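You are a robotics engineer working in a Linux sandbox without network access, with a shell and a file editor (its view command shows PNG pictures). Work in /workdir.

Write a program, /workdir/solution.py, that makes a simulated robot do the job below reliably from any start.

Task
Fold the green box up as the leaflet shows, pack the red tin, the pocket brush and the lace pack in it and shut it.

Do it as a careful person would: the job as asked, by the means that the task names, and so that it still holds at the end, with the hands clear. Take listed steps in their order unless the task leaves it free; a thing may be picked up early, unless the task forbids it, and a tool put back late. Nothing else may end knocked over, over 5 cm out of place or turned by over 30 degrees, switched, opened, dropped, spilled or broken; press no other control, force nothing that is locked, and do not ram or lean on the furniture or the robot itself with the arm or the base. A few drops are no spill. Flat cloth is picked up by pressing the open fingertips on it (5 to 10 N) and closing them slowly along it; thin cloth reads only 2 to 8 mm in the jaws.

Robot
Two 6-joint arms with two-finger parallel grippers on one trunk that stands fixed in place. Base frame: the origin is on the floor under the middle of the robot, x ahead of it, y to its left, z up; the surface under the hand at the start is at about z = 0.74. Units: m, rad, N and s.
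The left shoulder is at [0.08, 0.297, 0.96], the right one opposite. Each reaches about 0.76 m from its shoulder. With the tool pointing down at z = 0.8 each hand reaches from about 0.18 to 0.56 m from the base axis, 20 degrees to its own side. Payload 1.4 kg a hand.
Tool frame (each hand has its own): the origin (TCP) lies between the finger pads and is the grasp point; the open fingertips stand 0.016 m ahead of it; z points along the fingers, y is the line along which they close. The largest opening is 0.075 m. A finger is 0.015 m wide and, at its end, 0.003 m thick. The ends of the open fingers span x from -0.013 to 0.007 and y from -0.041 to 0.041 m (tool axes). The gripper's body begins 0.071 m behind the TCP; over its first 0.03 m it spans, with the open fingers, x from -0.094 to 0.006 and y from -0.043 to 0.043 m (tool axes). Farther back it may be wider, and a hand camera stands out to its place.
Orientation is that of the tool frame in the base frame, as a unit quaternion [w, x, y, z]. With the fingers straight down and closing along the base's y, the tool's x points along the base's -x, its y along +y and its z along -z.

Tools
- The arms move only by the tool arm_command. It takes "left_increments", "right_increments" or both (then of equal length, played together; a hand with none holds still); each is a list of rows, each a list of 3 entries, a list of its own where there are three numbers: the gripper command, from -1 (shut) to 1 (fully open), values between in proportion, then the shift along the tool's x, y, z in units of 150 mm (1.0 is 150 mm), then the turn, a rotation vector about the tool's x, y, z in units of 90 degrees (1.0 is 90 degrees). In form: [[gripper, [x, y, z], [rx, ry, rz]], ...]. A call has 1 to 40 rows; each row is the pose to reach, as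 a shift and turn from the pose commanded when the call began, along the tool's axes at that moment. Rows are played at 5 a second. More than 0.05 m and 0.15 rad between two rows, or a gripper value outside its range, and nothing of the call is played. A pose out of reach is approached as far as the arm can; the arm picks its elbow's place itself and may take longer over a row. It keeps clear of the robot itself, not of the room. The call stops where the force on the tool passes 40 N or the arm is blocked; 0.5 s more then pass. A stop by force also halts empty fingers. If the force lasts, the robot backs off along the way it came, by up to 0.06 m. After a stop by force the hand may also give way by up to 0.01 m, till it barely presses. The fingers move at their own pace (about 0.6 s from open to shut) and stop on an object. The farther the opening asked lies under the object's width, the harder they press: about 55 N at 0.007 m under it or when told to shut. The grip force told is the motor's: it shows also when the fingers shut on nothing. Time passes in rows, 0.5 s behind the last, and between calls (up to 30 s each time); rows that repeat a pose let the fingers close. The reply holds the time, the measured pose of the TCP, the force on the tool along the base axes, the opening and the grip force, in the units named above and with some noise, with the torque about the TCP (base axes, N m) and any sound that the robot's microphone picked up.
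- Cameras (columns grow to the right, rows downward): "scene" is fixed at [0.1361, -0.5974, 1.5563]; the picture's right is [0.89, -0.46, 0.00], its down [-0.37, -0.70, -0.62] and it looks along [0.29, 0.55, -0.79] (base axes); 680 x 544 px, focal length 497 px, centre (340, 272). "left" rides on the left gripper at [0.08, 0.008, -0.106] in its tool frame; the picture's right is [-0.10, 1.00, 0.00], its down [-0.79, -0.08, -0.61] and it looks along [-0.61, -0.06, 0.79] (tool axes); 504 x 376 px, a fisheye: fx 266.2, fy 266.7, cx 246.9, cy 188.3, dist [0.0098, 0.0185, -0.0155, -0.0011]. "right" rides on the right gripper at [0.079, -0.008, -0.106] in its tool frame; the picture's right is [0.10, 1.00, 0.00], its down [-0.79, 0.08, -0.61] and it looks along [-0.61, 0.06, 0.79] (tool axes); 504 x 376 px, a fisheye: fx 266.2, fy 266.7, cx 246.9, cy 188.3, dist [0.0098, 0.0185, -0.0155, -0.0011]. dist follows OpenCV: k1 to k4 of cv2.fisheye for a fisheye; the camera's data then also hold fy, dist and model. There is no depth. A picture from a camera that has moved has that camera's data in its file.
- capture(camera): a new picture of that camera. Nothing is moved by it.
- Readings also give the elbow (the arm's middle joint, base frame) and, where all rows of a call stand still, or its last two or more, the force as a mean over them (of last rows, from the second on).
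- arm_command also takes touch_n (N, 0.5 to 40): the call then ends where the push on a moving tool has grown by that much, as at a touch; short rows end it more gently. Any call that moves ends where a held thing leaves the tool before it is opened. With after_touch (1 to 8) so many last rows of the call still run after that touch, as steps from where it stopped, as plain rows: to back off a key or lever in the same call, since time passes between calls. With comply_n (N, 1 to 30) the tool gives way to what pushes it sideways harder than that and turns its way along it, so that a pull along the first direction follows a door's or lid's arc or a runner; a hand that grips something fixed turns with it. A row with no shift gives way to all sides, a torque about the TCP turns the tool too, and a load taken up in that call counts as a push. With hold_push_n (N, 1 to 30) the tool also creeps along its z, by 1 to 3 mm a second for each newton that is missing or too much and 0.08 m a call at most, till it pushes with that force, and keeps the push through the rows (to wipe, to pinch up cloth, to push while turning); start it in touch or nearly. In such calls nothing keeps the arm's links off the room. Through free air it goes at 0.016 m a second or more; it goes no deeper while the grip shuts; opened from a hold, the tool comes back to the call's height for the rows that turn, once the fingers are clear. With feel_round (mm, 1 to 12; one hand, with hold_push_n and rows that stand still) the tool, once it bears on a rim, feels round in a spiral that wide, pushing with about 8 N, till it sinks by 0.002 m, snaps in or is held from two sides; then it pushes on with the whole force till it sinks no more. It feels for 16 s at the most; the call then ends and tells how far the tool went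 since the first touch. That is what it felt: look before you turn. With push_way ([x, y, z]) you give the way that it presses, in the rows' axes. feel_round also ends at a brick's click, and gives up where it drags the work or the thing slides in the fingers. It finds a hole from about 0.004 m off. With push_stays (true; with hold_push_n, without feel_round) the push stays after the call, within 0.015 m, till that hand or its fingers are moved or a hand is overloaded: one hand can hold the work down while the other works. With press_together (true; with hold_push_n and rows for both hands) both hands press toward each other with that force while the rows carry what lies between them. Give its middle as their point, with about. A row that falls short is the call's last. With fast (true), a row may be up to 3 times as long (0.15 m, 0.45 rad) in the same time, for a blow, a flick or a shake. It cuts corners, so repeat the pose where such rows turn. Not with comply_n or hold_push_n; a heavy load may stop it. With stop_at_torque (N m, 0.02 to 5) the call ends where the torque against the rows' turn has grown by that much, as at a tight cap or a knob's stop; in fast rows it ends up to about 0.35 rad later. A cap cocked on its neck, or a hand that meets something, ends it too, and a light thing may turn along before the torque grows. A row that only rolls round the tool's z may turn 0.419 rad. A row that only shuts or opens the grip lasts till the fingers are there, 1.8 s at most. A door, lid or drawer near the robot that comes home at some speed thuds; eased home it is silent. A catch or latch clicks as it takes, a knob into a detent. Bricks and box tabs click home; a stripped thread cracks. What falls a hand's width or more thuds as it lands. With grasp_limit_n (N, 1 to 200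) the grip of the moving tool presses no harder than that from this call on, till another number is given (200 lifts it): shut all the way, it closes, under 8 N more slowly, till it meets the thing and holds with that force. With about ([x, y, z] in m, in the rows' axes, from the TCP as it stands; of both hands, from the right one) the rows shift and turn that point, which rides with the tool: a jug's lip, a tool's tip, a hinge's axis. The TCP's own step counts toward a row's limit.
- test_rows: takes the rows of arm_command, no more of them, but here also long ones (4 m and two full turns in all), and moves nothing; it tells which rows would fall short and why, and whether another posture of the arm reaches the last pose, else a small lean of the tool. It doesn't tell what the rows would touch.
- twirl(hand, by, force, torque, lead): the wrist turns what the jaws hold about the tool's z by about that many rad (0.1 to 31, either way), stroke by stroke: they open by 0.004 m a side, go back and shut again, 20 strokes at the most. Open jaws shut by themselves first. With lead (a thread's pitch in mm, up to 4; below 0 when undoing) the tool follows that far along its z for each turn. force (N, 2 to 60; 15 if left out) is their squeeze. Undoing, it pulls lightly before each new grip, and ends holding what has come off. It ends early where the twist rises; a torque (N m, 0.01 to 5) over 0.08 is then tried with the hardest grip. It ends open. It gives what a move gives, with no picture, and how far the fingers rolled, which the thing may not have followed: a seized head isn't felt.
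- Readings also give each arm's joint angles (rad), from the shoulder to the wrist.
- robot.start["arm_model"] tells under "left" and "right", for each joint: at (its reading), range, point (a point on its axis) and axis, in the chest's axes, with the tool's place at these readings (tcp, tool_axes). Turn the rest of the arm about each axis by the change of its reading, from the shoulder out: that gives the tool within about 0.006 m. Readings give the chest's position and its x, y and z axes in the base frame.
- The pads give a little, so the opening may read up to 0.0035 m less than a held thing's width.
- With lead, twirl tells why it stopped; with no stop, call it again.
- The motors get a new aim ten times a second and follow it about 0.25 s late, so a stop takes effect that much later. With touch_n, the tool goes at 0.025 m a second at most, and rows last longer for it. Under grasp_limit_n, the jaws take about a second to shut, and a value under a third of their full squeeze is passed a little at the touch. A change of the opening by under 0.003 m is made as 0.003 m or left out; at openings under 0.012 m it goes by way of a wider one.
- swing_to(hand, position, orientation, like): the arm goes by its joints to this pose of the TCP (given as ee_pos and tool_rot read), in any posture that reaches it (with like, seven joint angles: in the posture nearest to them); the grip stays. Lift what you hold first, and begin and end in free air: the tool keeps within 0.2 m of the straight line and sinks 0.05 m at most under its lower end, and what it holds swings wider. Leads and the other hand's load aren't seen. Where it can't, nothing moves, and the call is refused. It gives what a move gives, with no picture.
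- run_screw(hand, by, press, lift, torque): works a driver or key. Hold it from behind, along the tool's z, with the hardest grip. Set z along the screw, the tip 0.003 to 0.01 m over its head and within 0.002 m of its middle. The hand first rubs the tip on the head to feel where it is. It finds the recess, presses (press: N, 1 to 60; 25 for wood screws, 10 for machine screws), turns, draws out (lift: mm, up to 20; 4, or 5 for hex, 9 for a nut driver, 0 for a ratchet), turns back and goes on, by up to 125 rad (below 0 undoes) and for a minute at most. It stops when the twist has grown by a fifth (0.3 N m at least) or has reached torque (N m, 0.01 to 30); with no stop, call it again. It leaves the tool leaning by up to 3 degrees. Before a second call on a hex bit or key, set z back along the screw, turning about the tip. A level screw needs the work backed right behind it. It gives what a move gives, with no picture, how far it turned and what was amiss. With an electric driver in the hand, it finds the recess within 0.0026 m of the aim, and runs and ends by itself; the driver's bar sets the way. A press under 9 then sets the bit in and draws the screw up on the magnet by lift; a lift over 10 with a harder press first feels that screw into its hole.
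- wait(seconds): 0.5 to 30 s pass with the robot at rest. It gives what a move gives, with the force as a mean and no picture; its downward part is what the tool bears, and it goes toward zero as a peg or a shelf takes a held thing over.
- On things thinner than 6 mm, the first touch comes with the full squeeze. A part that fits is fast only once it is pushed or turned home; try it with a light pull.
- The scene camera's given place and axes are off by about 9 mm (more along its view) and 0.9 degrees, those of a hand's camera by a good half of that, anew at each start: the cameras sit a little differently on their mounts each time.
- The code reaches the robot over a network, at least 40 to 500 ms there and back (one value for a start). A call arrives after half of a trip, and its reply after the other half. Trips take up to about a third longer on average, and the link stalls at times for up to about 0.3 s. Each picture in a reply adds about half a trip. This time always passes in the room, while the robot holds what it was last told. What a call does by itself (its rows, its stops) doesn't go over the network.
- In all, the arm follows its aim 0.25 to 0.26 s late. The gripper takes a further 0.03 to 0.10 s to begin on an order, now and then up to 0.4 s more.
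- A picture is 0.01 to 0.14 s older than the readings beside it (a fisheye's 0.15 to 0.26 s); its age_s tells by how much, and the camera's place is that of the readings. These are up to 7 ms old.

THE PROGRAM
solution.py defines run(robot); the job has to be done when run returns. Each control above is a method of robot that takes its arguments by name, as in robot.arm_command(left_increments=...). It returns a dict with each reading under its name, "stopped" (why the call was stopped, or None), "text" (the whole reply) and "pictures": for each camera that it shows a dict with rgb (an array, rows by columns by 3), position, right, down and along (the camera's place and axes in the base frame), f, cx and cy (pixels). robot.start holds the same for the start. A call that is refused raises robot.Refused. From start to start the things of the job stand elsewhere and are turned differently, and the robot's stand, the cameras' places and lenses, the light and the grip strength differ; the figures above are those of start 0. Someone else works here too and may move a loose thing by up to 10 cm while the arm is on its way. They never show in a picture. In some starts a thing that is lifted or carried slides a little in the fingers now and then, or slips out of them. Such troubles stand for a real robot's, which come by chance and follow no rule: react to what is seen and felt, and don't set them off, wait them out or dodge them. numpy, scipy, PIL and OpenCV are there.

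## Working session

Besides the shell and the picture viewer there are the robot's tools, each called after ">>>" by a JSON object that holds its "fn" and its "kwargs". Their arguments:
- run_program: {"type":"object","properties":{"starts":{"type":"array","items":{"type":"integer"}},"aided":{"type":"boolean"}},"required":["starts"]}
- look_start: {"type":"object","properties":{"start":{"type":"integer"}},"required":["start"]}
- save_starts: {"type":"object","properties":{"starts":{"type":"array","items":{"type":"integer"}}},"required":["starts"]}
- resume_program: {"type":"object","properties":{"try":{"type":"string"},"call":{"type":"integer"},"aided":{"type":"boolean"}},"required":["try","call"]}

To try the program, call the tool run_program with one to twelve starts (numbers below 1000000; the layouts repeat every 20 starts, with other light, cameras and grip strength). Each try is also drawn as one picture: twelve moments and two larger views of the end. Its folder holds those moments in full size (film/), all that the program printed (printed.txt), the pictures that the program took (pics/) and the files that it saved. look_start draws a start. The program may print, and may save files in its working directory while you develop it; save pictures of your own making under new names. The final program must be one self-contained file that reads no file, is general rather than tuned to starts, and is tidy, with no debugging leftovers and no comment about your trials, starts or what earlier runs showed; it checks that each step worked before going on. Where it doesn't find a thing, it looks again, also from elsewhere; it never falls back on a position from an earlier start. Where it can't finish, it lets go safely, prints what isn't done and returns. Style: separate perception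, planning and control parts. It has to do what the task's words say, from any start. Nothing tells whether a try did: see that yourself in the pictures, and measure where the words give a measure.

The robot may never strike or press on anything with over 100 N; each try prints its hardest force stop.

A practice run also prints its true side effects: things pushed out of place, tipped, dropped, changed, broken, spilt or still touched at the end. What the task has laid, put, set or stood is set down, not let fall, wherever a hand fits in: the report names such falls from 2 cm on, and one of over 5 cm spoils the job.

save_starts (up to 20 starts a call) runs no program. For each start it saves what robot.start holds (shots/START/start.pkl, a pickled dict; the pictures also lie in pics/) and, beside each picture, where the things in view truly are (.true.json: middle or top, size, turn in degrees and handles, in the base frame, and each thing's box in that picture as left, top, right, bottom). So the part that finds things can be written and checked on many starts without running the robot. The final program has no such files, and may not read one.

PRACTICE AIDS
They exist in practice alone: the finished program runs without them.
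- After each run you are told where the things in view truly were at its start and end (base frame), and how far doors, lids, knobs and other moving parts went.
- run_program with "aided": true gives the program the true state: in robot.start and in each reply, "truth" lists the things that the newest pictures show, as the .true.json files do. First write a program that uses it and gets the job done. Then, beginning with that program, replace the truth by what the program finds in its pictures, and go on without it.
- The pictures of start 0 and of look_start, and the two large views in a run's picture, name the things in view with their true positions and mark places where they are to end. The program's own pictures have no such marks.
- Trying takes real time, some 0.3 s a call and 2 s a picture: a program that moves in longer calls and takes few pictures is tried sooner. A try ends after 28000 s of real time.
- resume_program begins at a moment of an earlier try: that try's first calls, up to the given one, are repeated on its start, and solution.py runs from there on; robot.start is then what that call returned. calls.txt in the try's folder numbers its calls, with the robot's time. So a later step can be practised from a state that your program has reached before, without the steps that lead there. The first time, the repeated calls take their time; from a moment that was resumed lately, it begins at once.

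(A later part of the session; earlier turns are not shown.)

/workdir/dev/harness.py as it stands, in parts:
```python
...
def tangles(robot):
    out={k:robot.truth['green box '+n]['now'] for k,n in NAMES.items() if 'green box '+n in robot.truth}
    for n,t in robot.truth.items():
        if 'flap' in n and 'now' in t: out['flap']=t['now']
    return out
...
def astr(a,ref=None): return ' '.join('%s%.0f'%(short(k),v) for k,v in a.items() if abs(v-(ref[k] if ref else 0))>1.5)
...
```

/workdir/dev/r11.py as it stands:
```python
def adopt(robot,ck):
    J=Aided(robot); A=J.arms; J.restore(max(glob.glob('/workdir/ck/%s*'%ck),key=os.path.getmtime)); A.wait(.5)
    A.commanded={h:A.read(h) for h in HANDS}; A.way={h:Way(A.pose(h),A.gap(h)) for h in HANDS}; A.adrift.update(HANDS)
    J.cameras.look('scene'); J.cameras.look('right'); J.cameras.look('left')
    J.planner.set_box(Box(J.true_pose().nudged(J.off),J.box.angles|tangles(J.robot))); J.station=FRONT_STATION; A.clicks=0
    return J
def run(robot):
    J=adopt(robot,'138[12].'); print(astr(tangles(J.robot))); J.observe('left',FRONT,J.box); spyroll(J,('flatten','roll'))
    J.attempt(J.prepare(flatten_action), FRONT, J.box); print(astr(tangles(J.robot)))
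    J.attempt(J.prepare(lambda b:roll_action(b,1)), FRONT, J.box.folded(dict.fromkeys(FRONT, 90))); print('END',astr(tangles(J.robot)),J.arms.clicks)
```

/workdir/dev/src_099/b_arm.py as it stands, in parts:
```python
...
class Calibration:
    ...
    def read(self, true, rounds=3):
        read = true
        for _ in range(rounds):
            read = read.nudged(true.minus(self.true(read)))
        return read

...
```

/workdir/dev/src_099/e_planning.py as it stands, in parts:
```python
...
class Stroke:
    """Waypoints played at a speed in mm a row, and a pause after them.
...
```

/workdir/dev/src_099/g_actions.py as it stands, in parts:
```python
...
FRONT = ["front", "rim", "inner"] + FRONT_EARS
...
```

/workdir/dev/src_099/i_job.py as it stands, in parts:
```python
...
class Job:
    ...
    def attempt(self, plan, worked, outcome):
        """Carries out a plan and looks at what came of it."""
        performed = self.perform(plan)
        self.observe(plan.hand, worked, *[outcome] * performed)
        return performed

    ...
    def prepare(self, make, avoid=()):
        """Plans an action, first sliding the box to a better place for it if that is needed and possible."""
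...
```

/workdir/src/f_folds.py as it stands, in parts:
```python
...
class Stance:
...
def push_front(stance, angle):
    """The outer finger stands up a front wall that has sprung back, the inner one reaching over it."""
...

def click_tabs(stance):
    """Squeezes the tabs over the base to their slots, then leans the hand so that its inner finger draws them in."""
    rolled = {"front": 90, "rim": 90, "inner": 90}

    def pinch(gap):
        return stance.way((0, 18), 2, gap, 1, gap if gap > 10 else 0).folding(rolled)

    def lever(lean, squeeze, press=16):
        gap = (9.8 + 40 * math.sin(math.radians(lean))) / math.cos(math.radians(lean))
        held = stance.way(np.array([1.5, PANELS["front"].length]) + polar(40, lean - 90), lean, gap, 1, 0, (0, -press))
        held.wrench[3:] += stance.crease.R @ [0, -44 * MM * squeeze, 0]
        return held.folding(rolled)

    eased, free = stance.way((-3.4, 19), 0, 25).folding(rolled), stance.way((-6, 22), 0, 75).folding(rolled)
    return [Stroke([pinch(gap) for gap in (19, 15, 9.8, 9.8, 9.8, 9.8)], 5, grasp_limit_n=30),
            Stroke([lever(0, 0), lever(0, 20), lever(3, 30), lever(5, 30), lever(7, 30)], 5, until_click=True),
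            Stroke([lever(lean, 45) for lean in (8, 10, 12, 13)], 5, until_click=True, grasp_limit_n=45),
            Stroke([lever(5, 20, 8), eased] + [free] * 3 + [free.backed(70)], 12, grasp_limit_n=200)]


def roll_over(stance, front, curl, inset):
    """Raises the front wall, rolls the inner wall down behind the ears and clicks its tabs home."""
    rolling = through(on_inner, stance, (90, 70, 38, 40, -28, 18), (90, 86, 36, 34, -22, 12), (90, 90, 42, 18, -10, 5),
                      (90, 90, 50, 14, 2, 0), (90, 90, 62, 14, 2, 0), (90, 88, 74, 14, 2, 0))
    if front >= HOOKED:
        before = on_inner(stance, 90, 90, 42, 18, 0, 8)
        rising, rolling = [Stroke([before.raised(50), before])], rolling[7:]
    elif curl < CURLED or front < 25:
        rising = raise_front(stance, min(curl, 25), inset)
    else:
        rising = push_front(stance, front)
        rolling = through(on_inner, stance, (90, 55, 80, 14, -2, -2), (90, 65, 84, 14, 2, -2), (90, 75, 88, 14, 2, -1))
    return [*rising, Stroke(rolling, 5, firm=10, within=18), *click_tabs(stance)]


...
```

```bash
cd /workdir && cat runs/099_start219/printed.txt; ls runs/099_start219 runs/099_start219/pics | head -40; ls runs/099_start219/pics | wc -l; head -c 1500 runs/099_start219/calls.txt; grep -E "roll|flatten|seat|square" runs/098_*/log.txt | cut -c1-170
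```

```text
Stopped: the front wall does not stay up. Not done: front wall, flap and wings, back wall, packing, shutting.
runs/099_start219:
calls.txt
film
film.png
pics
printed.txt
solution.py

runs/099_start219/pics:
000_left.json
000_left.png
000_right.json
000_right.png
000_scene.json
000_scene.png
005_scene.json
005_scene.png
009_left.json
009_left.png
013_left.json
013_left.png
016_left.json
016_left.png
020_left.json
020_left.png
024_left.json
024_left.png
027_left.json
027_left.png
033_right.json
033_right.png
037_right.json
037_right.png
040_right.json
040_right.png
045_right.json
045_right.png
049_right.json
049_right.png
053_right.json
446
1 5.0 s arm_command
2 11.9 s arm_command
3 12.2 s capture
4 19.0 s arm_command
5 20.3 s wait
6 20.6 s capture
7 23.0 s arm_command
8 24.3 s wait
9 24.6 s capture
10 27.6 s arm_command
11 28.9 s wait
12 29.2 s capture
13 31.8 s arm_command
14 33.1 s wait
15 33.4 s capture
16 36.7 s arm_command
17 38.0 s wait
18 38.2 s capture
19 40.7 s arm_command
20 42.0 s wait
21 42.4 s capture
22 49.0 s arm_command
23 55.1 s arm_command
24 56.4 s wait
25 56.7 s capture
26 59.6 s arm_command
27 60.9 s wait
28 61.2 s capture
29 64.6 s arm_command
30 65.9 s wait
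31 66.1 s capture
32 70.0 s arm_command
33 71.2 s wait
34 71.5 s capture
35 76.7 s arm_command
36 78.0 s wait
37 78.3 s capture
38 83.1 s arm_command
39 84.5 s wait
40 84.8 s capture
41 93.1 s arm_command
42 93.4 s capture
43 102.5 s arm_command
44 103.8 s wait
45 104.1 s capture
46 107.0 s arm_command
47 108.3 s wait
48 108.6 s capture
49 114.2 s arm_command
50 121.0 s arm_command
51 122.3 s wait
52 122.5 s capture
53 124.1 s arm_command
54 127.9 s arm_command
55 129.3 s arm_command
56 130.6 s wait
57 132.1 s arm_command
58 133.4 s wait
59 139.3 s arm_command
60 142.0 s wait
61 143.8 s arm_command
62 147.2 s arm_command
63 150.5 s arm_command
64 151.8 s wait
65 152.1 s capture
66 152.5 s capture
67 157.7 s arm_command
68 159.0 s wait
69 159.3 s capture
70 162.9 s arm_command
71 164.3 s wait
72 164.6 s capture
73 169.3 s arm_command
74 170.9 s wait
75 171.1 s capture
76 173.2 s arm_command
77 179.4 s arm_command
78 180.6 s arm_command
runs/098_start180/log.txt:510 t1072 o44 roll l r0.58 p0.00#0 pin ~1 ~2: fr88 ri96 in91 TRUE ri80 in99 | v5 0.78 at (375,-78,170) d [ 0 -7] -0.2
runs/098_start180/log.txt:534 t1114 o46 seat r r1.00 p0.00#0 ~1:  | v5 0.79 at (375,-79,170) d [0 1] -0.1
runs/098_start180/log.txt:535 DONE roll_front t1115 fr90 ri95 in85 s+91 fe+90 be+88 s-90 fe-90 be-89
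runs/098_start182/log.txt:533 t1090 o46 roll l r0.77 p0.08#2 pin ~1 ~2: fr88 ri91 in90 fe+86 TRUE ri80 in99 | v5 0.91 at (372,-121,161) d [ 1 -6] -0.1
runs/098_start182/log.txt:558 t1136 o48 seat r r1.00 p0.00#0 ~1: fe-85 | v5 0.94 at (373,-121,161) d [-1  0] -0.2
runs/098_start182/log.txt:559 DONE roll_front t1137 fr90 ri94 in85 s+91 fe+90 be+89 s-90 fe-90 be-89
runs/098_start186/log.txt:467 t994 o38 roll r r0.82 p0.00#7 pin ~1 ~3: fr89 ri95 in90 s+89 TRUE ri80 in100 | v5 0.93 at (379,-184,7) d [ 1 -5] 0.3
runs/098_start186/log.txt:492 t1047 o40 seat r r1.00 p0.00#0 ~2: ri98 in88 fe+85 TRUE ri86 | v5 0.93 at (379,-184,7) d [0 0] 0.0
runs/098_start186/log.txt:493 DONE roll_front t1048 fr90 ri86 in93 s+89 fe+90 be+89 s-90 fe-90 be-88
runs/098_start187/log.txt:496 t1046 o42 roll l r0.91 p0.08#2 pin ~2 ~2: fr87 ri98 in88 be-89 TRUE fr90 ri81 in98 | v5 0.88 at (376,-80,169) d [ 1 -4] -0.7
runs/098_start187/log.txt:520 t1089 o44 seat r r1.00 p0.00#0 ~1: ri101 in86 TRUE ri89 | v5 0.93 at (379,-79,169) d [-2 -1] -0.2
runs/098_start187/log.txt:521 DONE roll_front t1090 fr90 ri89 in90 s+90 fe+90 be+88 s-89 fe-90 be-89
runs/098_start189/log.txt:515 t1051 o44 roll l r0.91 p0.17#4 pin ~1 ~3: fr89 ri95 in91 fe+86 TRUE ri80 in99 | v5 0.91 at (372,-154,179) d [ 2 -9] 0.4
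runs/098_start189/log.txt:539 t1097 o46 seat r r1.00 p0.00#0 ~1: ri102 in85 TRUE ri95 | v5 0.92 at (371,-155,179) d [1 1] -0.1
runs/098_start189/log.txt:540 DONE roll_front t1098 fr90 ri95 in85 s+91 fe+90 be+88 s-91 fe-90 be-88
runs/098_start192/log.txt:565 t1214 o50 roll l r0.86 p0.08#2 pin ~1 ~2: fr89 ri93 in90 TRUE ri81 in98 | v5 0.81 at (371,-96,178) d [ 2 -8] -0.5
runs/098_start192/log.txt:589 t1257 o52 seat r r1.00 p0.00#0 ~1: ri96 | v5 0.84 at (371,-97,178) d [1 1] -0.1
runs/098_start192/log.txt:590 DONE roll_front t1258 fr90 ri95 in85 s+91 fe+90 be+88 s-90 fe-90 be-88
runs/098_start193/log.txt:497 t1019 o42 roll l r0.89 p0.08#2 pin ~1 ~3: fr89 ri97 in89 TRUE ri81 in98 | v5 0.94 at (368,-117,186) d [ 2 -8] -0.3
runs/098_start193/log.txt:521 t1066 o44 seat r r1.00 p0.00#0 ~0: ri101 in85 TRUE ri94 | v5 0.97 at (368,-118,186) d [0 0] -0.0
runs/098_start193/log.txt:522 DONE roll_front t1068 fr90 ri94 in85 s+91 fe+90 be+89 s-90 fe-90 be-89
runs/098_start194/log.txt:552 t1312 o48 roll l r0.29 p0.08#2 pin ~1 ~3: fr89 ri96 in90 fe+87 TRUE ri80 in99 | v5 0.93 at (367,-139,194) d [ 2 -6] 0.0
runs/098_start194/log.txt:576 t1363 o50 seat r r1.00 p0.00#0 ~1: ri100 in86 | v5 0.96 at (366,-139,194) d [1 0] -0.0
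runs/098_start194/log.txt:577 DONE roll_front t1365 fr90 ri94 in85 s+91 fe+90 be+88 s-90 fe-90 be-89
runs/098_start196/log.txt:467 t959 o38 roll l r0.87 p0.08#2 pin ~1 ~4: fr89 ri96 in90 TRUE ri81 in99 | v5 0.89 at (375,-97,187) d [ 0 -9] -0.5
runs/098_start196/log.txt:491 t1007 o40 seat r r1.00 p0.00#0 ~0: ri98 in88 fe+86 | v5 0.94 at (375,-98,187) d [0 1] -0.0
runs/098_start196/log.txt:492 DONE roll_front t1008 fr90 ri95 in85 s+90 fe+90 be+88 s-91 fe-90 be-88
runs/098_start197/log.txt:500 t1003 o42 roll l r1.00 p0.00#0 pin ~1 ~1: fr89 ri95 in90 TRUE ri80 in99 | v5 0.85 at (358,-79,178) d [ 0 -8] 0.3
runs/098_start197/log.txt:524 t1044 o44 seat r r1.00 p0.00#0 ~1: ri98 in89 fe+88 | v5 0.87 at (358,-79,178) d [0 1] -0.2
runs/098_start197/log.txt:525 DONE roll_front t1045 fr90 ri94 in85 s+91 fe+90 be+88 s-90 fe-90 be-89
runs/098_start198/log.txt:533 t1208 o48 roll l r0.49 p0.17#4 pin ~0 ~1: fr90 ri92 in90 TRUE ri79 in100 | v5 0.84 at (420,-161,153) d [-1 -6] -0.9
runs/098_start198/log.txt:557 t1254 o50 seat r r1.00 p0.00#0 ~1: ri97 | v5 0.91 at (420,-163,153) d [-1  1] -0.1
runs/098_start198/log.txt:558 DONE roll_front t1255 fr90 ri94 in85 s+90 fe+90 be+89 s-90 fe-90 be-89
runs/098_start199/log.txt:595 t1349 o54 roll l r0.51 p0.23#6 pin ~1 ~3: fr89 ri92 in90 fe+90 TRUE ri81 in98 | v5 0.90 at (359,-177,170) d [ 1 -8] -0.3
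runs/098_start199/log.txt:619 t1397 o56 seat r r1.00 p0.00#0 ~0: ri95 | v5 0.90 at (359,-177,170) d [0 0] -0.1
runs/098_start199/log.txt:620 DONE roll_front t1399 fr90 ri94 in85 s+91 fe+90 be+88 s-91 fe-90 be-89
```

```bash
cd /workdir && python3 - <<'E'
import re
p='src/f_folds.py'; s=open(p).read()
s=s.replace('''def click_tabs(stance):''','''def click_tabs(stance, leans):''')
s=s.replace('''Stroke([lever(lean, 45) for lean in (8, 10, 12, 13)], 5, until_click=True, grasp_limit_n=45),''',
'''Stroke([lever(lean, 45, max(lean + 3, 16)) for lean in leans], 5, until_click=True, grasp_limit_n=45),''')
s=s.replace('''                      (90, 90, 50, 14, 2, 0), (90, 90, 62, 14, 2, 0), (90, 88, 74, 14, 2, 0))
    if front''','''                      (90, 90, 50, 14, 2, 0), (90, 90, 62, 14, 2, 0), (90, 88, 74, 14, 2, 0))
    leans = [8, 10, 12, 13]
    if front''')
s=s.replace('''        rising = push_front(stance, front)
''','''        rising, leans = push_front(stance, front), leans + [15, 17, 19, 21, 23]
''')
s=s.replace('*click_tabs(stance)]','*click_tabs(stance, leans)]')
open(p,'w').write(s)
s=open('dev/r11.py').read()
s=s.replace("    J.attempt(J.prepare(flatten_action), FRONT, J.box); print(astr(tangles(J.robot)))\n","")
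open('dev/r12.py','w').write(s)
E
diff src/f_folds.py dev/src_099/f_folds.py; sh dev/mk.sh r12
```

```text
226c226
< def click_tabs(stance, leans):
---
> def click_tabs(stance):
242c242
<             Stroke([lever(lean, 45, max(lean + 3, 16)) for lean in leans], 5, until_click=True, grasp_limit_n=45),
---
>             Stroke([lever(lean, 45) for lean in (8, 10, 12, 13)], 5, until_click=True, grasp_limit_n=45),
250d249
<     leans = [8, 10, 12, 13]
254,255d252
<     elif curl < CURLED or front < 25:
<         rising = raise_front(stance, min(curl, 25), inset)
257,259c254,255
<         rising, leans = push_front(stance, front), leans + [15, 17, 19, 21, 23]
<         rolling = through(on_inner, stance, (90, 55, 80, 14, -2, -2), (90, 65, 84, 14, 2, -2), (90, 75, 88, 14, 2, -1))
<     return [*rising, Stroke(rolling, 5, firm=10, within=18), *click_tabs(stance, leans)]
---
>         rising = raise_front(stance, min(curl, 25), inset) if curl < CURLED or front < 25 else push_front(stance, front)
>     return [*rising, Stroke(rolling, 5, firm=10, within=18), *click_tabs(stance)]
```

>>> {"fn": "resume_program", "kwargs": {"try": "099_start219", "call": 587, "aided": true}}

```text
start 219: the program ran to its end; ended at 1677 s after 135 calls; force stops 0; side effects: none; picture: runs/103_start219/film.png
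truly, at the start (base frame, m): green box middle [0.313, -0.161, 0.741], turned -167.0 degrees; red tin middle [0.386, 0.136, 0.757], turned 92.0 degrees; green box inside top [0.313, -0.163, 0.743], turned -167.0 degrees; pocket brush middle [0.301, 0.133, 0.758], turned 92.0 degrees; lace pack middle [0.221, 0.131, 0.756], turned 92.0 degrees; goods board middle [0.311, 0.134, 0.744], turned 92.0 degrees; green box front wall middle [0.289, -0.053, 0.741], turned to -0.0 degrees (shut 90.0, open 0.0); green box wall top middle [0.282, -0.021, 0.741], turned to -0.0 degrees (shut 90.0, open 0.0); green box inner wall middle [0.275, 0.01, 0.741], turned to -0.0 degrees (shut 90.0, open 0.0); green box left side middle [0.431, -0.135, 0.741], turned to 0.0 degrees (shut 90.0, open 0.0); green box right side middle [0.195, -0.187, 0.741], turned to -0.0 degrees (shut 90.0, open 0.0); green box left front ear middle [0.407, -0.03, 0.741], turned to -0.0 degrees (shut 90.0, open 0.0); green box right front ear middle [0.172, -0.082, 0.741], turned to -0.0 degrees (shut 90.0, open 0.0); green box back wall middle [0.337, -0.269, 0.741], turned to -0.0 degrees (shut 90.0, open 0.0); green box left back ear middle [0.454, -0.24, 0.741], turned to 0.0 degrees (shut 90.0, open 0.0); green box right back ear middle [0.219, -0.292, 0.741], turned to 0.0 degrees (shut 90.0, open 0.0)
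truly, at the end (base frame, m): green box middle [0.378, -0.057, 0.742], turned 159.0 degrees; red tin middle [0.386, 0.136, 0.757], turned 92.0 degrees; green box inside top [0.377, -0.059, 0.743], turned 159.0 degrees; pocket brush middle [0.301, 0.133, 0.758], turned 92.0 degrees; lace pack middle [0.221, 0.131, 0.756], turned 92.0 degrees; green box inner wall middle [0.41, 0.027, 0.802], turned to 74.8 degrees (shut 90.0, open 0.0); green box wall top middle [0.42, 0.052, 0.791], turned to 36.5 degrees (shut 90.0, open 0.0); green box left front ear middle [0.464, -0.006, 0.77], turned to 89.2 degrees (shut 90.0, open 0.0); green box left side middle [0.463, -0.09, 0.771], turned to 91.4 degrees (shut 90.0, open 0.0); green box front wall middle [0.414, 0.036, 0.765], turned to 52.1 degrees (shut 90.0, open 0.0); green box right front ear middle [0.348, 0.04, 0.771], turned to 86.6 degrees (shut 90.0, open 0.0); green box right side middle [0.292, -0.024, 0.771], turned to 89.1 degrees (shut 90.0, open 0.0); green box left back ear middle [0.407, -0.153, 0.77], turned to 88.8 degrees (shut 90.0, open 0.0); green box right back ear middle [0.291, -0.109, 0.771], turned to 88.2 degrees (shut 90.0, open 0.0); green box back wall middle [0.338, -0.161, 0.742], turned to -0.0 degrees (shut 90.0, open 0.0); goods board middle [0.311, 0.134, 0.744], turned 92.0 degrees
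truly, parts that move: green box front wall turns from 90 (shut) to 0 (open) degrees: -0 at the start, -0 to 90.5 on the way, 52.1 at the end; green box wall top turns from 90 (shut) to 0 (open) degrees: -0 at the start, -0 to 65.8 on the way, 36.5 at the end; green box inner wall turns from 90 (shut) to 0 (open) degrees: -0 at the start, -0 to 121.7 on the way, 74.8 at the end; green box left side turns from 90 (shut) to 0 (open) degrees: 0 at the start, 0 to 91.5 on the way, 91.4 at the end; green box right side turns from 90 (shut) to 0 (open) degrees: -0 at the start, -0 to 89.8 on the way, 89.1 at the end; green box left front ear turns from 90 (shut) to 0 (open) degrees: -0 at the start, -0 to 90 on the way, 89.2 at the end; green box right front ear turns from 90 (shut) to 0 (open) degrees: -0 at the start, -0 to 90 on the way, 86.6 at the end; green box back wall turns from 90 (shut) to 0 (open) degrees: -0 at the start, -0 to 1.9 on the way, -0 at the end
fr52 ri35 in75 s+90 fe+87 be+88 s-91 fe-89 be-89
END fr52 ri36 in75 s+89 fe+87 be+88 s-91 fe-89 be-89 0
```

```bash
cd /workdir && cp dev/solution_099.py solution.py; cat runs/103_start219/log.txt | sed -E 's/ +/ /g' | cut -c1-150
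```

```text
581 t1489 o56 pry r r0.74 p0.39#18 ~1: ri31 in79 fe+89 be+90 | v5 0.86 at (435,-105,147) d [ 4 -3] 0.5
597 t1544 o58 drag r r1.00 p0.00#0 ~2: s+88 | v3 0.89 at (377,-44,161) d [-8 1] -1.0
1 tip [-16. 66.] lag [3. 4.] g69 e [0. 0.] F1 fr52 ri36 in79 s+88 s-91 box [-1. -1.] 0
2 tip [-28. 67.] lag [ 0. -3.] g69 e [0. 0.] F1 fr52 ri36 in75 s+88 s-91 box [-1. -1.] 0
3 tip [-33. 72.] lag [ 2. -3.] g69 e [0. 1.] F1 fr57 ri36 in75 s+88 s-91 box [-1. -1.] 0
4 tip [-40. 76.] lag [ 3. -3.] g69 e [-0. 1.] F5 fr65 ri36 in75 s+88 s-91 box [-1. -1.] 0
5 tip [-46. 79.] lag [ 4. -2.] g69 e [-0. 1.] F2 fr74 ri36 in75 s+88 s-91 box [-1. -1.] 0
6 tip [-55. 81.] lag [ 3. -0.] g69 e [-1. 2.] F8 fr86 ri36 in75 s+88 s-91 box [-1. -1.] 0
7 tip [-45. 73.] lag [0. 3.] g52 e [-1. 1.] F3 fr90 ri36 in75 s+88 s-91 box [-1. -1.] 0
8 tip [-42. 61.] lag [-1. 3.] g43 e [-2. 1.] F1 fr90 ri36 in75 s+88 s-91 box [-1. -1.] 0
9 tip [-41. 54.] lag [-0. 3.] g43 e [-2. 0.] F5 fr89 ri36 in75 s+88 s-91 box [-1. -1.] 0
10 tip [-34. 42.] lag [ 2. 10.] g35 e [-2. -1.] F2 fr90 ri41 in88 s+88 s-91 box [-1. -1.] 0
11 tip [-33. 31.] lag [1. 2.] g33 e [-2. -3.] F4 fr90 ri44 in98 s+88 s-91 box [-1. -1.] 0
12 tip [-31. 28.] lag [0. 1.] g31 e [-2. -3.] F3 fr90 ri46 in101 s+88 s-91 box [-1. -1.] 0
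13 tip [-27. 23.] lag [ 0. -2.] g28 e [-2. -3.] F9 fr90 ri48 in107 s+88 s-91 box [-1. -1.] 0
14 tip [-26. 21.] lag [-0. -1.] g26 e [-2. -3.] F3 fr90 ri48 in109 s+88 s-91 box [-1. -1.] 0
15 tip [-24. 19.] lag [-1. -1.] g25 e [-2. -3.] F3 fr90 ri49 in111 s+88 s-91 box [-1. -1.] 0
16 tip [-21. 19.] lag [-1. 0.] g22 e [-2. -2.] F2 fr90 ri49 in114 s+88 s-91 box [-1. -1.] 0
17 tip [-7. 19.] lag [2. 1.] g9 e [-2. -2.] F2 fr90 ri58 in122 s+88 s-91 box [-1. -1.] 0
18 tip [-6. 15.] lag [ 2. -3.] g8 e [0. 0.] F15 fr90 ri60 in120 s+88 s-91 box [-1. -0.] 0
19 tip [-4. 15.] lag [ 3. -3.] g9 e [0. 0.] F15 fr90 ri60 in120 s+88 s-91 box [-1. -0.] 0
20 tip [-4. 15.] lag [ 3. -3.] g9 e [0. 0.] F16 fr90 ri60 in119 s+88 s-92 box [-1. -0.] 0
21 tip [-5. 15.] lag [ 1. -3.] g10 e [0. 0.] F16 fr90 ri61 in119 s+88 s-92 box [-1. -0.] 0
22 tip [-6. 14.] lag [-0. -2.] g11 e [0. 0.] F18 fr90 ri61 in118 s+88 s-92 box [-1. -0.] 0
23 tip [-5. 15.] lag [ 0. -2.] g11 e [0. 0.] F15 fr90 ri62 in118 s+88 s-92 box [-2. -2.] 0
24 tip [-6. 17.] lag [-1. 1.] g11 e [0. 0.] F16 fr90 ri62 in118 s+88 s-92 box [-2. -2.] 1
25 tip [-7. 18.] lag [-2. 2.] g11 e [0. 0.] F16 fr90 ri63 in117 s+88 s-92 box [-2. -2.] 1
26 tip [-7. 19.] lag [-2. 3.] g12 e [0. 0.] F16 fr90 ri64 in116 s+88 s-92 box [-2. -1.] 2
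27 tip [-7. 16.] lag [-2. 1.] g14 e [0. 0.] F17 fr90 ri65 in114 s+88 s-92 box [-2. -1.] 1
28 tip [-7. 11.] lag [-2. -3.] g16 e [0. 0.] F20 fr90 ri66 in114 s+88 s-92 box [-2. -1.] 0
29 tip [-7. 10.] lag [-2. -3.] g18 e [0. 0.] F22 fr90 ri66 in114 s+88 s-92 box [-2. -1.] 0
30 tip [-7. 10.] lag [-3. -3.] g19 e [0. 0.] F24 fr90 ri66 in114 s+88 s-92 box [-2. -1.] 0
31 tip [-8. 8.] lag [-3. -3.] g20 e [0. 0.] F26 fr90 ri66 in114 s+88 s-92 box [-2. -1.] 0
32 tip [-42. 86.] lag [ 1. -6.] g75 e [0. 0.] F2 fr52 ri36 in75 s+89 s-91 box [-0. 1.] 0
689 t1676 o61 roll l r0.60 p0.00#0 pin ~1 ~2: ri38 in74 | v5 0.81 at (378,-44,161) d [-1 1] -0.3
```

```bash
cd /workdir && cat src/e_planning.py; cat dev/dry.py | head -60
```

```text
# =============================================================================
# Planning: waypoints, free space and ways through it
# =============================================================================

TIP, TIP_CORNERS = (0, 0, 16), (-5.5, 6.5)
DOWN = axes_zx(-UP, (-1, 0, 0))
HAND_CAMERA, SIGHT_LINE = np.array([0.08, 0.0, -0.106]), unit([-0.37, 0.0, 0.93])
TABLE_BEGINS = 0.25
ASIDE = {"left": Pose((0.22, 0.46, 0.99), turn(UP, 40) @ DOWN),
         "right": Pose((0.17, -0.53, 0.99), turn(UP, -55) @ DOWN)}


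class Way:
    """A waypoint: a true tool pose, the opening, the wrench that the tool exerts and the folds made by then."""

    def __init__(self, pose, opening, wrench=None, folds=None):
        self.pose, self.opening, self.folds = pose, opening, folds
        self.wrench = np.zeros(6) if wrench is None else wrench

    def pushing(self, force, at=TIP):
        """The same waypoint with a force exerted at a point of the tool (mm)."""
        force = np.asarray(force, float)
        return Way(self.pose, self.opening, self.wrench + np.r_[force, cross(self.pose.R @ at * MM, force)], self.folds)

    def folding(self, folds):
        return Way(self.pose, self.opening, self.wrench, folds)

    def moved(self, shift):
        return Way(shift @ self.pose, self.opening, (self.wrench.reshape(2, 3) @ shift.R.T).ravel(), self.folds)

    def backed(self, distance):
        """The waypoint some mm back along the fingers."""
        return Way(self.pose.shifted(-self.pose.R[:, 2] * distance * MM), self.opening, None, self.folds)

    def raised(self, height):
        return Way(self.pose.shifted(UP * height * MM), self.opening, None, self.folds)


def place(R, point, opening, at=TIP):
    """The waypoint that puts a point of the tool (mm) on a point of the room, with an opening in mm."""
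    return Way(Pose(np.asarray(point) - R @ at * MM, R), opening * MM)


class Stroke:
    """Waypoints played at a speed in mm a row, and a pause after them.

    A firm stroke may use so many N to keep its path. After a carrying stroke, the jaws stay shut until the next one.
    A stroke has failed unless it ends `within` so many mm of its goal; the hand then backs out by the `retreat`.
    """

    def __init__(self, ways, speed=10, hold=0.0, firm=0.0, within=np.inf, retreat=(), until_click=False, carrying=False,
                 **options):
        self.ways, self.speed, self.hold, self.firm, self.within = ways, speed, hold, firm, within
        self.retreat, self.until_click, self.carrying, self.options = retreat, until_click, carrying, options

    def moved(self, shift):
        stroke = copy.copy(self)
        stroke.ways, stroke.retreat = ([way.moved(shift) for way in ways] for ways in (self.ways, self.retreat))
        return stroke


class Option:
    """One way to do something, whose strokes are worked out only when asked for."""

    def __init__(self, penalty, make, *arguments, pins=None, outcome=None):
        self.penalty, self.make, self.arguments, self.pins, self.outcome = penalty, make, arguments, pins, outcome

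    def strokes(self):
        return self.make(*self.arguments)


class Pins:
    """Options for steadying the box with the other hand, `during` some strokes that bring it to `folds`."""

    def __init__(self, options, touched, folds=None, during=slice(None), need=9.0):
        self.options, self.touched, self.folds, self.during, self.need = options, touched, folds or {}, during, need


class Action:
    """All the options for one step, what the fingers may touch in it, and the folds that it should leave."""

    def __init__(self, name, options, touched, outcome=None, hands=HANDS):
        self.name, self.options, self.touched, self.outcome, self.hands = name, options, touched, outcome or {}, hands


class Plan:
    """The chosen option, with the hand that does it and the other hand's pin."""

    def __init__(self, action, hand, option, pin, rating):
        self.action, self.hand, self.option, self.strokes, self.pin = action, hand, option, option.strokes, pin
        self.rating, self.worth, self.outcome = rating, rating - option.penalty, option.outcome or action.outcome


class Slab:
    """A cuboid to keep clear of."""

    def __init__(self, pose, size):
        self.pose, self.half = pose, np.array(size) / 2

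    def distance(self, points):
        outside = abs((points - self.pose.p) @ self.pose.R) - self.half
        return np.linalg.norm(np.maximum(outside, 0), axis=-1) + np.minimum(outside.max(-1), 0)


ROBOT_PLATE = Slab(Pose((-0.025, 0, 0.775)), (0.35, 0.8, 0.2))
ROBOT_POST = Slab(Pose((0, 0, 1.3)), (0.08, 0.08, 0.8))


def other(hand):
    return HANDS[1 - HANDS.index(hand)]


def nearer_hand(point):
    return min(HANDS, key=lambda hand: np.linalg.norm(point - ARM_BASE[hand]))


def parking(hand, eye):
    """A pose at the robot's side in which an arm hides little of the table from a camera."""
    rays = np.array([unit(spot - eye) for spot in grid((0.25, 0.56), (-0.45, 0.2), 0.03, TABLE_Z).reshape(-1, 3)])
    poses = {more: Pose.hinge(ARM_BASE[hand], UP * math.copysign(math.radians(more), ARM_BASE[hand][1])) @ ASIDE[hand]
             for more in (0, 15, 30, 45)}

    def cost(more):
        centres, radii = arm_balls(hand, poses[more], MAX_GAP)
        hidden = np.linalg.norm(np.cross(centres - eye, rays[:, None]), axis=-1) < radii + 0.015
        return hidden.any(1).mean() + more / 300

    return poses[min(poses, key=cost)]


class Planner:
    """Judges and finds moves among the box, the other things on the table and the robot itself."""

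    def __init__(self, arms):
        self.arms, self.slabs = arms, {}
        self.box, self.frames = None, []

    def set_box(self, box, *or_else):
        """Sets the box to plan for, and other states that it may be in and that are to be kept clear of too."""
        self.box, self.frames = box, [named for state in (box, *or_else) for named in state.frames().items()]

    def clearance(self, hand, way, touched=None):
        """The least gap to things in the room; the fingers may meet the table and what is `touched`."""
        centres, radii = arm_balls(hand, way.pose, way.opening)
        skip = 0 if touched is None else FINGER_COUNT
        gaps = centres[:, 2] - TABLE_Z
        gaps[:skip] = np.inf
        for name, frame in self.box.folded(way.folds).frames().items() if way.folds else self.frames:
            local = (centres - frame.p) @ frame.R
            gap = np.hypot(np.maximum(PANELS[name].beyond(local[:, :2]), 0), local[:, 2]) - CARD / 2
            if skip and (name in touched or frame.R[2, 2] > 0.995 and frame.p[2] < TABLE_Z + 2 * CARD):
                gap[:skip] = np.inf
            gaps = np.minimum(gaps, gap)
        for name, slab in self.slabs.items():
            first = skip if skip and name in touched else 0
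            gaps[first:] = np.minimum(gaps[first:], slab.distance(centres[first:]))
        return float((gaps - radii).min())

    def self_clearance(self, hand, command, opening, partner):
        """What is left of the gap that the robot keeps between a commanded hand and the rest of itself."""
        centres, radii = arm_balls(hand, command, opening)
        gaps = np.minimum(ROBOT_PLATE.distance(centres), ROBOT_POST.distance(centres)) - 0.01
        gaps[-4:] = np.inf
        gaps[:-11] = np.minimum(gaps[:-11], np.linalg.norm(centres[:-11, None] - centres[-5:], axis=-1).min(1) - 0.06)
        if partner is not None:
            others, sizes = partner
            gaps = np.minimum(gaps, (np.linalg.norm(centres[:, None] - others, axis=-1) - sizes).min(1) - 0.015)
        return float((gaps - radii).min())

    def balls(self, hand, *ways):
        """The balls that the other arm has to keep clear of, both where an arm is and where it is told to be."""
        poses = [(way.pose, way) for way in ways if way.wrench.any()]
        poses += [(self.arms.command(hand, way), way) for way in ways]
        centres, radii = map(np.array, zip(*[arm_balls(hand, pose, way.opening) for pose, way in poses]))
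        radii[:, WRIST_BALLS] += 0.016
        return centres.reshape(-1, 3), radii.ravel()

    def rate(self, hand, strokes, touched=(), partner=None, floor=-np.inf, shift=None):
        """How comfortable a move is: 1 is ample, below 0 cannot be done. `partner` is the other arm's balls."""
        ways = [way for stroke in strokes for way in stroke.ways]
        ways = [stroke.ways[-1] for stroke in strokes][::-1] + ways[::max(1, len(ways) // 8)]
        rating, rolls, commands = 1.0, [], []
        for k, way in enumerate(ways):
            ways[k] = way.moved(shift) if shift else way
            if Posture(hand, ways[k].pose).margin < -0.25:
                return -1.0
            commands.append(self.arms.command(hand, ways[k], 1))
            posture = Posture(hand, commands[-1])
            rolls.append(posture.joints[5])
            rating = min(rating, (posture.margin - 0.03) / 0.25)
            if rating <= floor:
                return rating
        if np.abs(np.diff(rolls[len(strokes):])).max(initial=0) > 2.0:
            return -1.0
        for way, command in zip(ways, commands):
            for pose in (command, way.pose) if partner else (command,):
                rating = min(rating, self.self_clearance(hand, pose, way.opening, partner) / 0.012)
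            rating = min(rating, self.clearance(hand, way, touched) / 0.012) if rating > floor else rating
            if rating <= floor:
                break
        return rating

    def with_box(self, box):
        planner = copy.copy(self)
        planner.set_box(box)
        return planner

    def plan(self, action, least=0.0, pose=None, enough=np.inf):
        """The best way to do an action, or None; with `pose`, as if the box stood there."""
        planner, shift = self, None
        if pose:
            planner, shift = self.with_box(Box(pose, self.box.angles)), pose @ self.box.pose.inverse()
        best, worth = None, -np.inf
        for option in sorted(action.options, key=lambda option: option.penalty):
            for hand in action.hands:
                floor = max(worth + option.penalty, least)
                if floor >= 1 or best and best.rating >= enough:
                    return best
                rating, pin = planner.rate(hand, option.strokes, action.touched, None, floor, shift), None
                if rating > floor and option.pins:
                    steady, pin = planner.beside(hand, option, floor, shift)
                    rating = min(rating, steady) if pin else rating - option.pins.need
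                if rating > floor:
                    best, worth = Plan(action, hand, option, pin, rating), rating - option.penalty
        return best

    def beside(self, hand, option, floor, shift):
        """The best pin for the other hand that stays clear of a move, with its rating."""
        pins = option.pins
        ways = [way for stroke in option.strokes[pins.during] for way in stroke.ways]
        ways = ways[::max(1, len(ways) // 5)] + [stroke.ways[-1] for stroke in option.strokes[pins.during]]
        partner = self.balls(hand, *[way.moved(shift) if shift else way for way in ways])
        planner, best, worth = self.with_box(self.box.folded(pins.folds)), (0.0, None), -np.inf
        for pin in sorted(pins.options, key=lambda option: option.penalty):
            if max(worth + pin.penalty, floor) >= 1:
                break
            least = max(worth + pin.penalty, floor)
            rating = planner.rate(other(hand), pin.strokes[1:2], pins.touched, partner, least, shift)
            if rating > least and self.rate(other(hand), pin.strokes[:1], pins.touched, None, 0.1, shift) > 0.1:
                best, worth = (rating, pin.strokes), rating - pin.penalty
        return best

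    def elbow_room(self, pose):
        """The least gap between the card and what else stands about, were the box at a pose."""
        frames = Box(pose, self.box.angles).frames()
        points = np.vstack([frame(EDGES[name][0][::3]) for name, frame in frames.items()])
        return min(slab.distance(points).min() for slab in [ROBOT_PLATE, *self.slabs.values()])

    def places(self, station):
        """Places on the table to which the box can slide freely, those nearest to a station first."""
        def remoteness(place):
            return np.linalg.norm(place * [0.0015, 0.001, 0.003])

        here = self.box.pose
        on_lid = self.box.angles["front"] > 60 and self.box.angles["back"] < 10
        corners = np.array([[x, y, 0] for x in (-88, 88) for y in (-82, 240 if on_lid else 82)]) * MM
        wanted = min(0.008, self.elbow_room(here) - 0.003)
        changes = np.array(list(itertools.product(range(-45, 76, 15), range(-400, 401, 20), range(-40, 41, 8))), float)
        for dx, dy, yaw in sorted(changes, key=remoteness):
            pose = station.nudged(np.array([dx * MM, dy * MM, 0, 0, 0, math.radians(yaw)]))
            if (-0.38 < pose.p[1] < 0.3 and pose(corners)[:, 0].min() > TABLE_BEGINS and self.elbow_room(pose) > 0.01
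                    and all(self.elbow_room(here.towards(pose, share)) > wanted for share in (0.2, 0.4, 0.6, 0.8))):
                yield pose

    def viewpoint(self, hand, target, bearing, lean=0.0, pitch=0.0, distance=0.29):
        """A waypoint from which a hand's camera, facing a bearing, sees a point clear of the fingers; or None."""
        heading = bearing_of(target - ARM_BASE[hand])
        for farther, more in itertools.product((0, 0.06, 0.12), (0, 8, 16, 24, 36, 48)):
            R = (turn(UP, heading) @ turn((1, 0, 0), lean) @ turn((0, 1, 0), -pitch - more)
                 @ turn(UP, np.clip(wrap(bearing - heading), -100, 100)) @ DOWN)
            way = Way(Pose(target - R @ (HAND_CAMERA + (distance + farther) * SIGHT_LINE), R), MAX_GAP)
            if self.rate(hand, [Stroke([way])], floor=0.6) > 0.6 and self.clearance(hand, way) > 0.03:
                return way
        return None

    def lifted(self, hand, way, height):
        """A reachable waypoint about `height` above another."""
        inward = unit((ARM_BASE[hand] - way.pose.p) * [1, 1, 0])
        for pull in np.arange(0, 0.2, 0.02):
            pose = way.pose.shifted(UP * height + inward * pull)
            if Posture(hand, self.arms.calibration[hand].read(pose, 1)).margin > 0.05:
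                return Way(pose, way.opening)
        return way

    def sweep(self, hand, start, goal):
        """Waypoints along which the joints turn evenly."""
        arm = self.arms.calibration[hand]
        first, last = (Posture(hand, arm.read(way.pose)).joints for way in (start, goal))
        count = math.ceil(max(np.max(abs(last - first) * [1.6, 1.6, 1.3, 1, 1, 1]) / 0.115, 1))
        return [Way(arm.true(forward(hand, first + (last - first) * share)),
                    start.opening + (goal.opening - start.opening) * share)
                for share in np.arange(1, count) / count] + [goal]

    def transit(self, hand, goal, margin=0.015):
        """A free way from where a hand is to a waypoint, lifted as high as that takes."""
        start = Way(self.arms.way[hand].pose, self.arms.way[hand].opening)
        partner = self.balls(other(hand), self.arms.way[other(hand)])

        def room(way):
            return min(self.clearance(hand, way),
                       self.self_clearance(hand, self.arms.command(hand, way, 1), way.opening, partner) + 0.01)

        wanted = min(margin, room(start) - 0.002, room(goal) - 0.002)
        best = (-np.inf, None)
        for level in (None, 0.86, 0.9, 0.95, 1.0, 1.06):
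            stops = [start, goal]
            if level:
                stops[1:1] = [self.lifted(hand, way, level - way.pose.p[2]) for way in stops if way.pose.p[2] < level]
            path = [way for a, b in zip(stops, stops[1:]) for way in self.sweep(hand, a, b)]
            gap = min(map(room, path))
            if gap >= wanted:
                return path
            best = max(best, (gap, path), key=lambda found: found[0])
        return best[1]


"""dry run of the planning on saved starts: every action succeeds"""
exec(open('/workdir/dev/all.py').read())
import json
log=lambda *a:None
class Dry(Job):
    def __init__(s,start):
        class R: Refused=Exception
        R.start=pickle.load(open('/workdir/shots/%d/start.pkl'%start,'rb')); super().__init__(R()); s.out=[]; s.T={}; s.rows=0
        for f in glob.glob('/workdir/shots/%d/pics/*.true.json'%start):
            d=json.load(open(f)); s.T|={t['name']:t for t in d.get('things',d.get('truth'))}
        t=s.T['green box']; s.planner.set_box(Box(Pose.planar(*t['centre'][:2],.74,t['yaw'])))
        s.items={n:Slab(Pose.planar(*s.T[n]['centre'],s.T[n]['yaw']),GOODS[n]) for n in GOODS}
        b=s.items['pocket brush'].pose; s.board=Pose.planar(*(b.p[:2]+(s.items['red tin'].pose.p-b.p)[:2]*.12),.748,b.yaw())
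        s.planner.slabs['goods']=Slab(s.board.shifted(UP*.011),(.095,.25,.022)); s.planner.slabs['board']=Slab(s.board.shifted(-UP*.004),BOARD+[0,.025,0])
        x,y,w=LEAF[start]; s.planner.slabs['leaflet']=Slab(Pose.planar(x,y,.74,w)@Pose(R=turn((0,1,0),30))@Pose((.045,0,.1275)),(.1,.43,.395))
        A=s.arms
        def move(ways,*a,**k):
            for h,w in ways.items(): A.way[h]=w[-1]; s.rows+=len(w)
        A.holding=lambda h:True; A.move=move; A.travel=lambda h,w:move({h:w}); A.pose=lambda h:A.way[h].pose; A.wait=lambda t:None; s.cameras.look=lambda n:None
        A.play=lambda h,S:move({h:[S[-1].ways[-1]]}) if S else None
    def go(s,h,way,margin=.015):
        path=s.planner.transit(h,way,margin); c=min(s.planner.clearance(h,w) for w in path[1:-1] or path); P=s.planner
        sc=min(P.self_clearance(h,s.arms.command(h,w,1),w.opening,P.balls(other(h),s.arms.way[other(h)])) for w in path)
        if c<.002 or sc<0: s.out.append('<%s%.0f/%.0f>'%(h[0],c*1000,sc*1000))
        s.arms.travel(h,path)
    def drift(s,h): return Pose()
    def item_drift(s,h,n): return Pose()
    def check_board(s): pass
    def perform(s,plan):
        n=plan.action.name; s.out.append('%s%s%d'%(n[:3],'' if plan.hand=='right' else 'L',min(9,plan.worth*10))+('!' if plan.option.pins and not plan.pin else '')); return super().perform(plan)
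    def slide(s,goal): super().slide(goal); s.out.append(pstr(s.box.pose))
    def find(s,name):
        if name in s.planner.slabs and s.packed(name): return
        if s.out[-1]=='rake' and len(s.out)>1:
            it=s.items[name]; d=(it.pose.p-ARM_BASE['left'])*[1,1,0]; s.items[name]=Slab(it.pose.shifted(-d+unit(d)*.535),GOODS[name])
        for n in GOODS:
            if n==name or n not in s.planner.slabs: s.planner.slabs[n]=s.items[n]
    def transfer(s,name,t,g):
        w=plan_transfer(s.planner,name,-.3)[0]; super().transfer(name,t,g); s.out.append('rake' if g is None else '%s%s%d'%(name[:3],t.hand[0],w*10))
class FF:
    sound=True; doubt={}
def track(views,g,*a):
    FF.box=g[0]; J.arms.clicks=2; return FF
LEAF={0: (0.694, -0.09, 4), 1: (0.697, -0.276, -4), 2: (0.598, -0.168, -12), 3: (0.713, -0.08, -12), 4: (0.73, -0.156, 4), 5: (0.62, -0.308, 12), 6: (0.579, -0.138, -4), 7: (0.623, -0.192, -4), 8: (0.709, -0.198, 4), 9: (0.62, -0.138, 8), 10: (0.583, -0.203, -12), 11: (0.674, -0.294, 0), 12: (0.725, -0.227, 8), 13: (0.685, -0.222, -4), 14: (0.575, -0.084, -4), 15: (0.614, -0.21, 4), 16: (0.665, -0.22, 12), 17: (0.721, -0.22, 12), 18: (0.613, -0.33, -4), 19: (0.607, -0.174, -8)}
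for k in map(int,sys.argv[1:]):
    J=Dry(k); t=time.time()
    try:
        J.out.append('cal%d'%sum(len(J.circle(h)) for h in HANDS))
        for st in STEPS[1:]: getattr(J,st)(); J.out.append('|')
    except Failure as e: J.out.append('FAIL %s'%e)
    print(k,' '.join(J.out),'%.0fs rows %d'%(time.time()-t,J.rows),flush=True)
```

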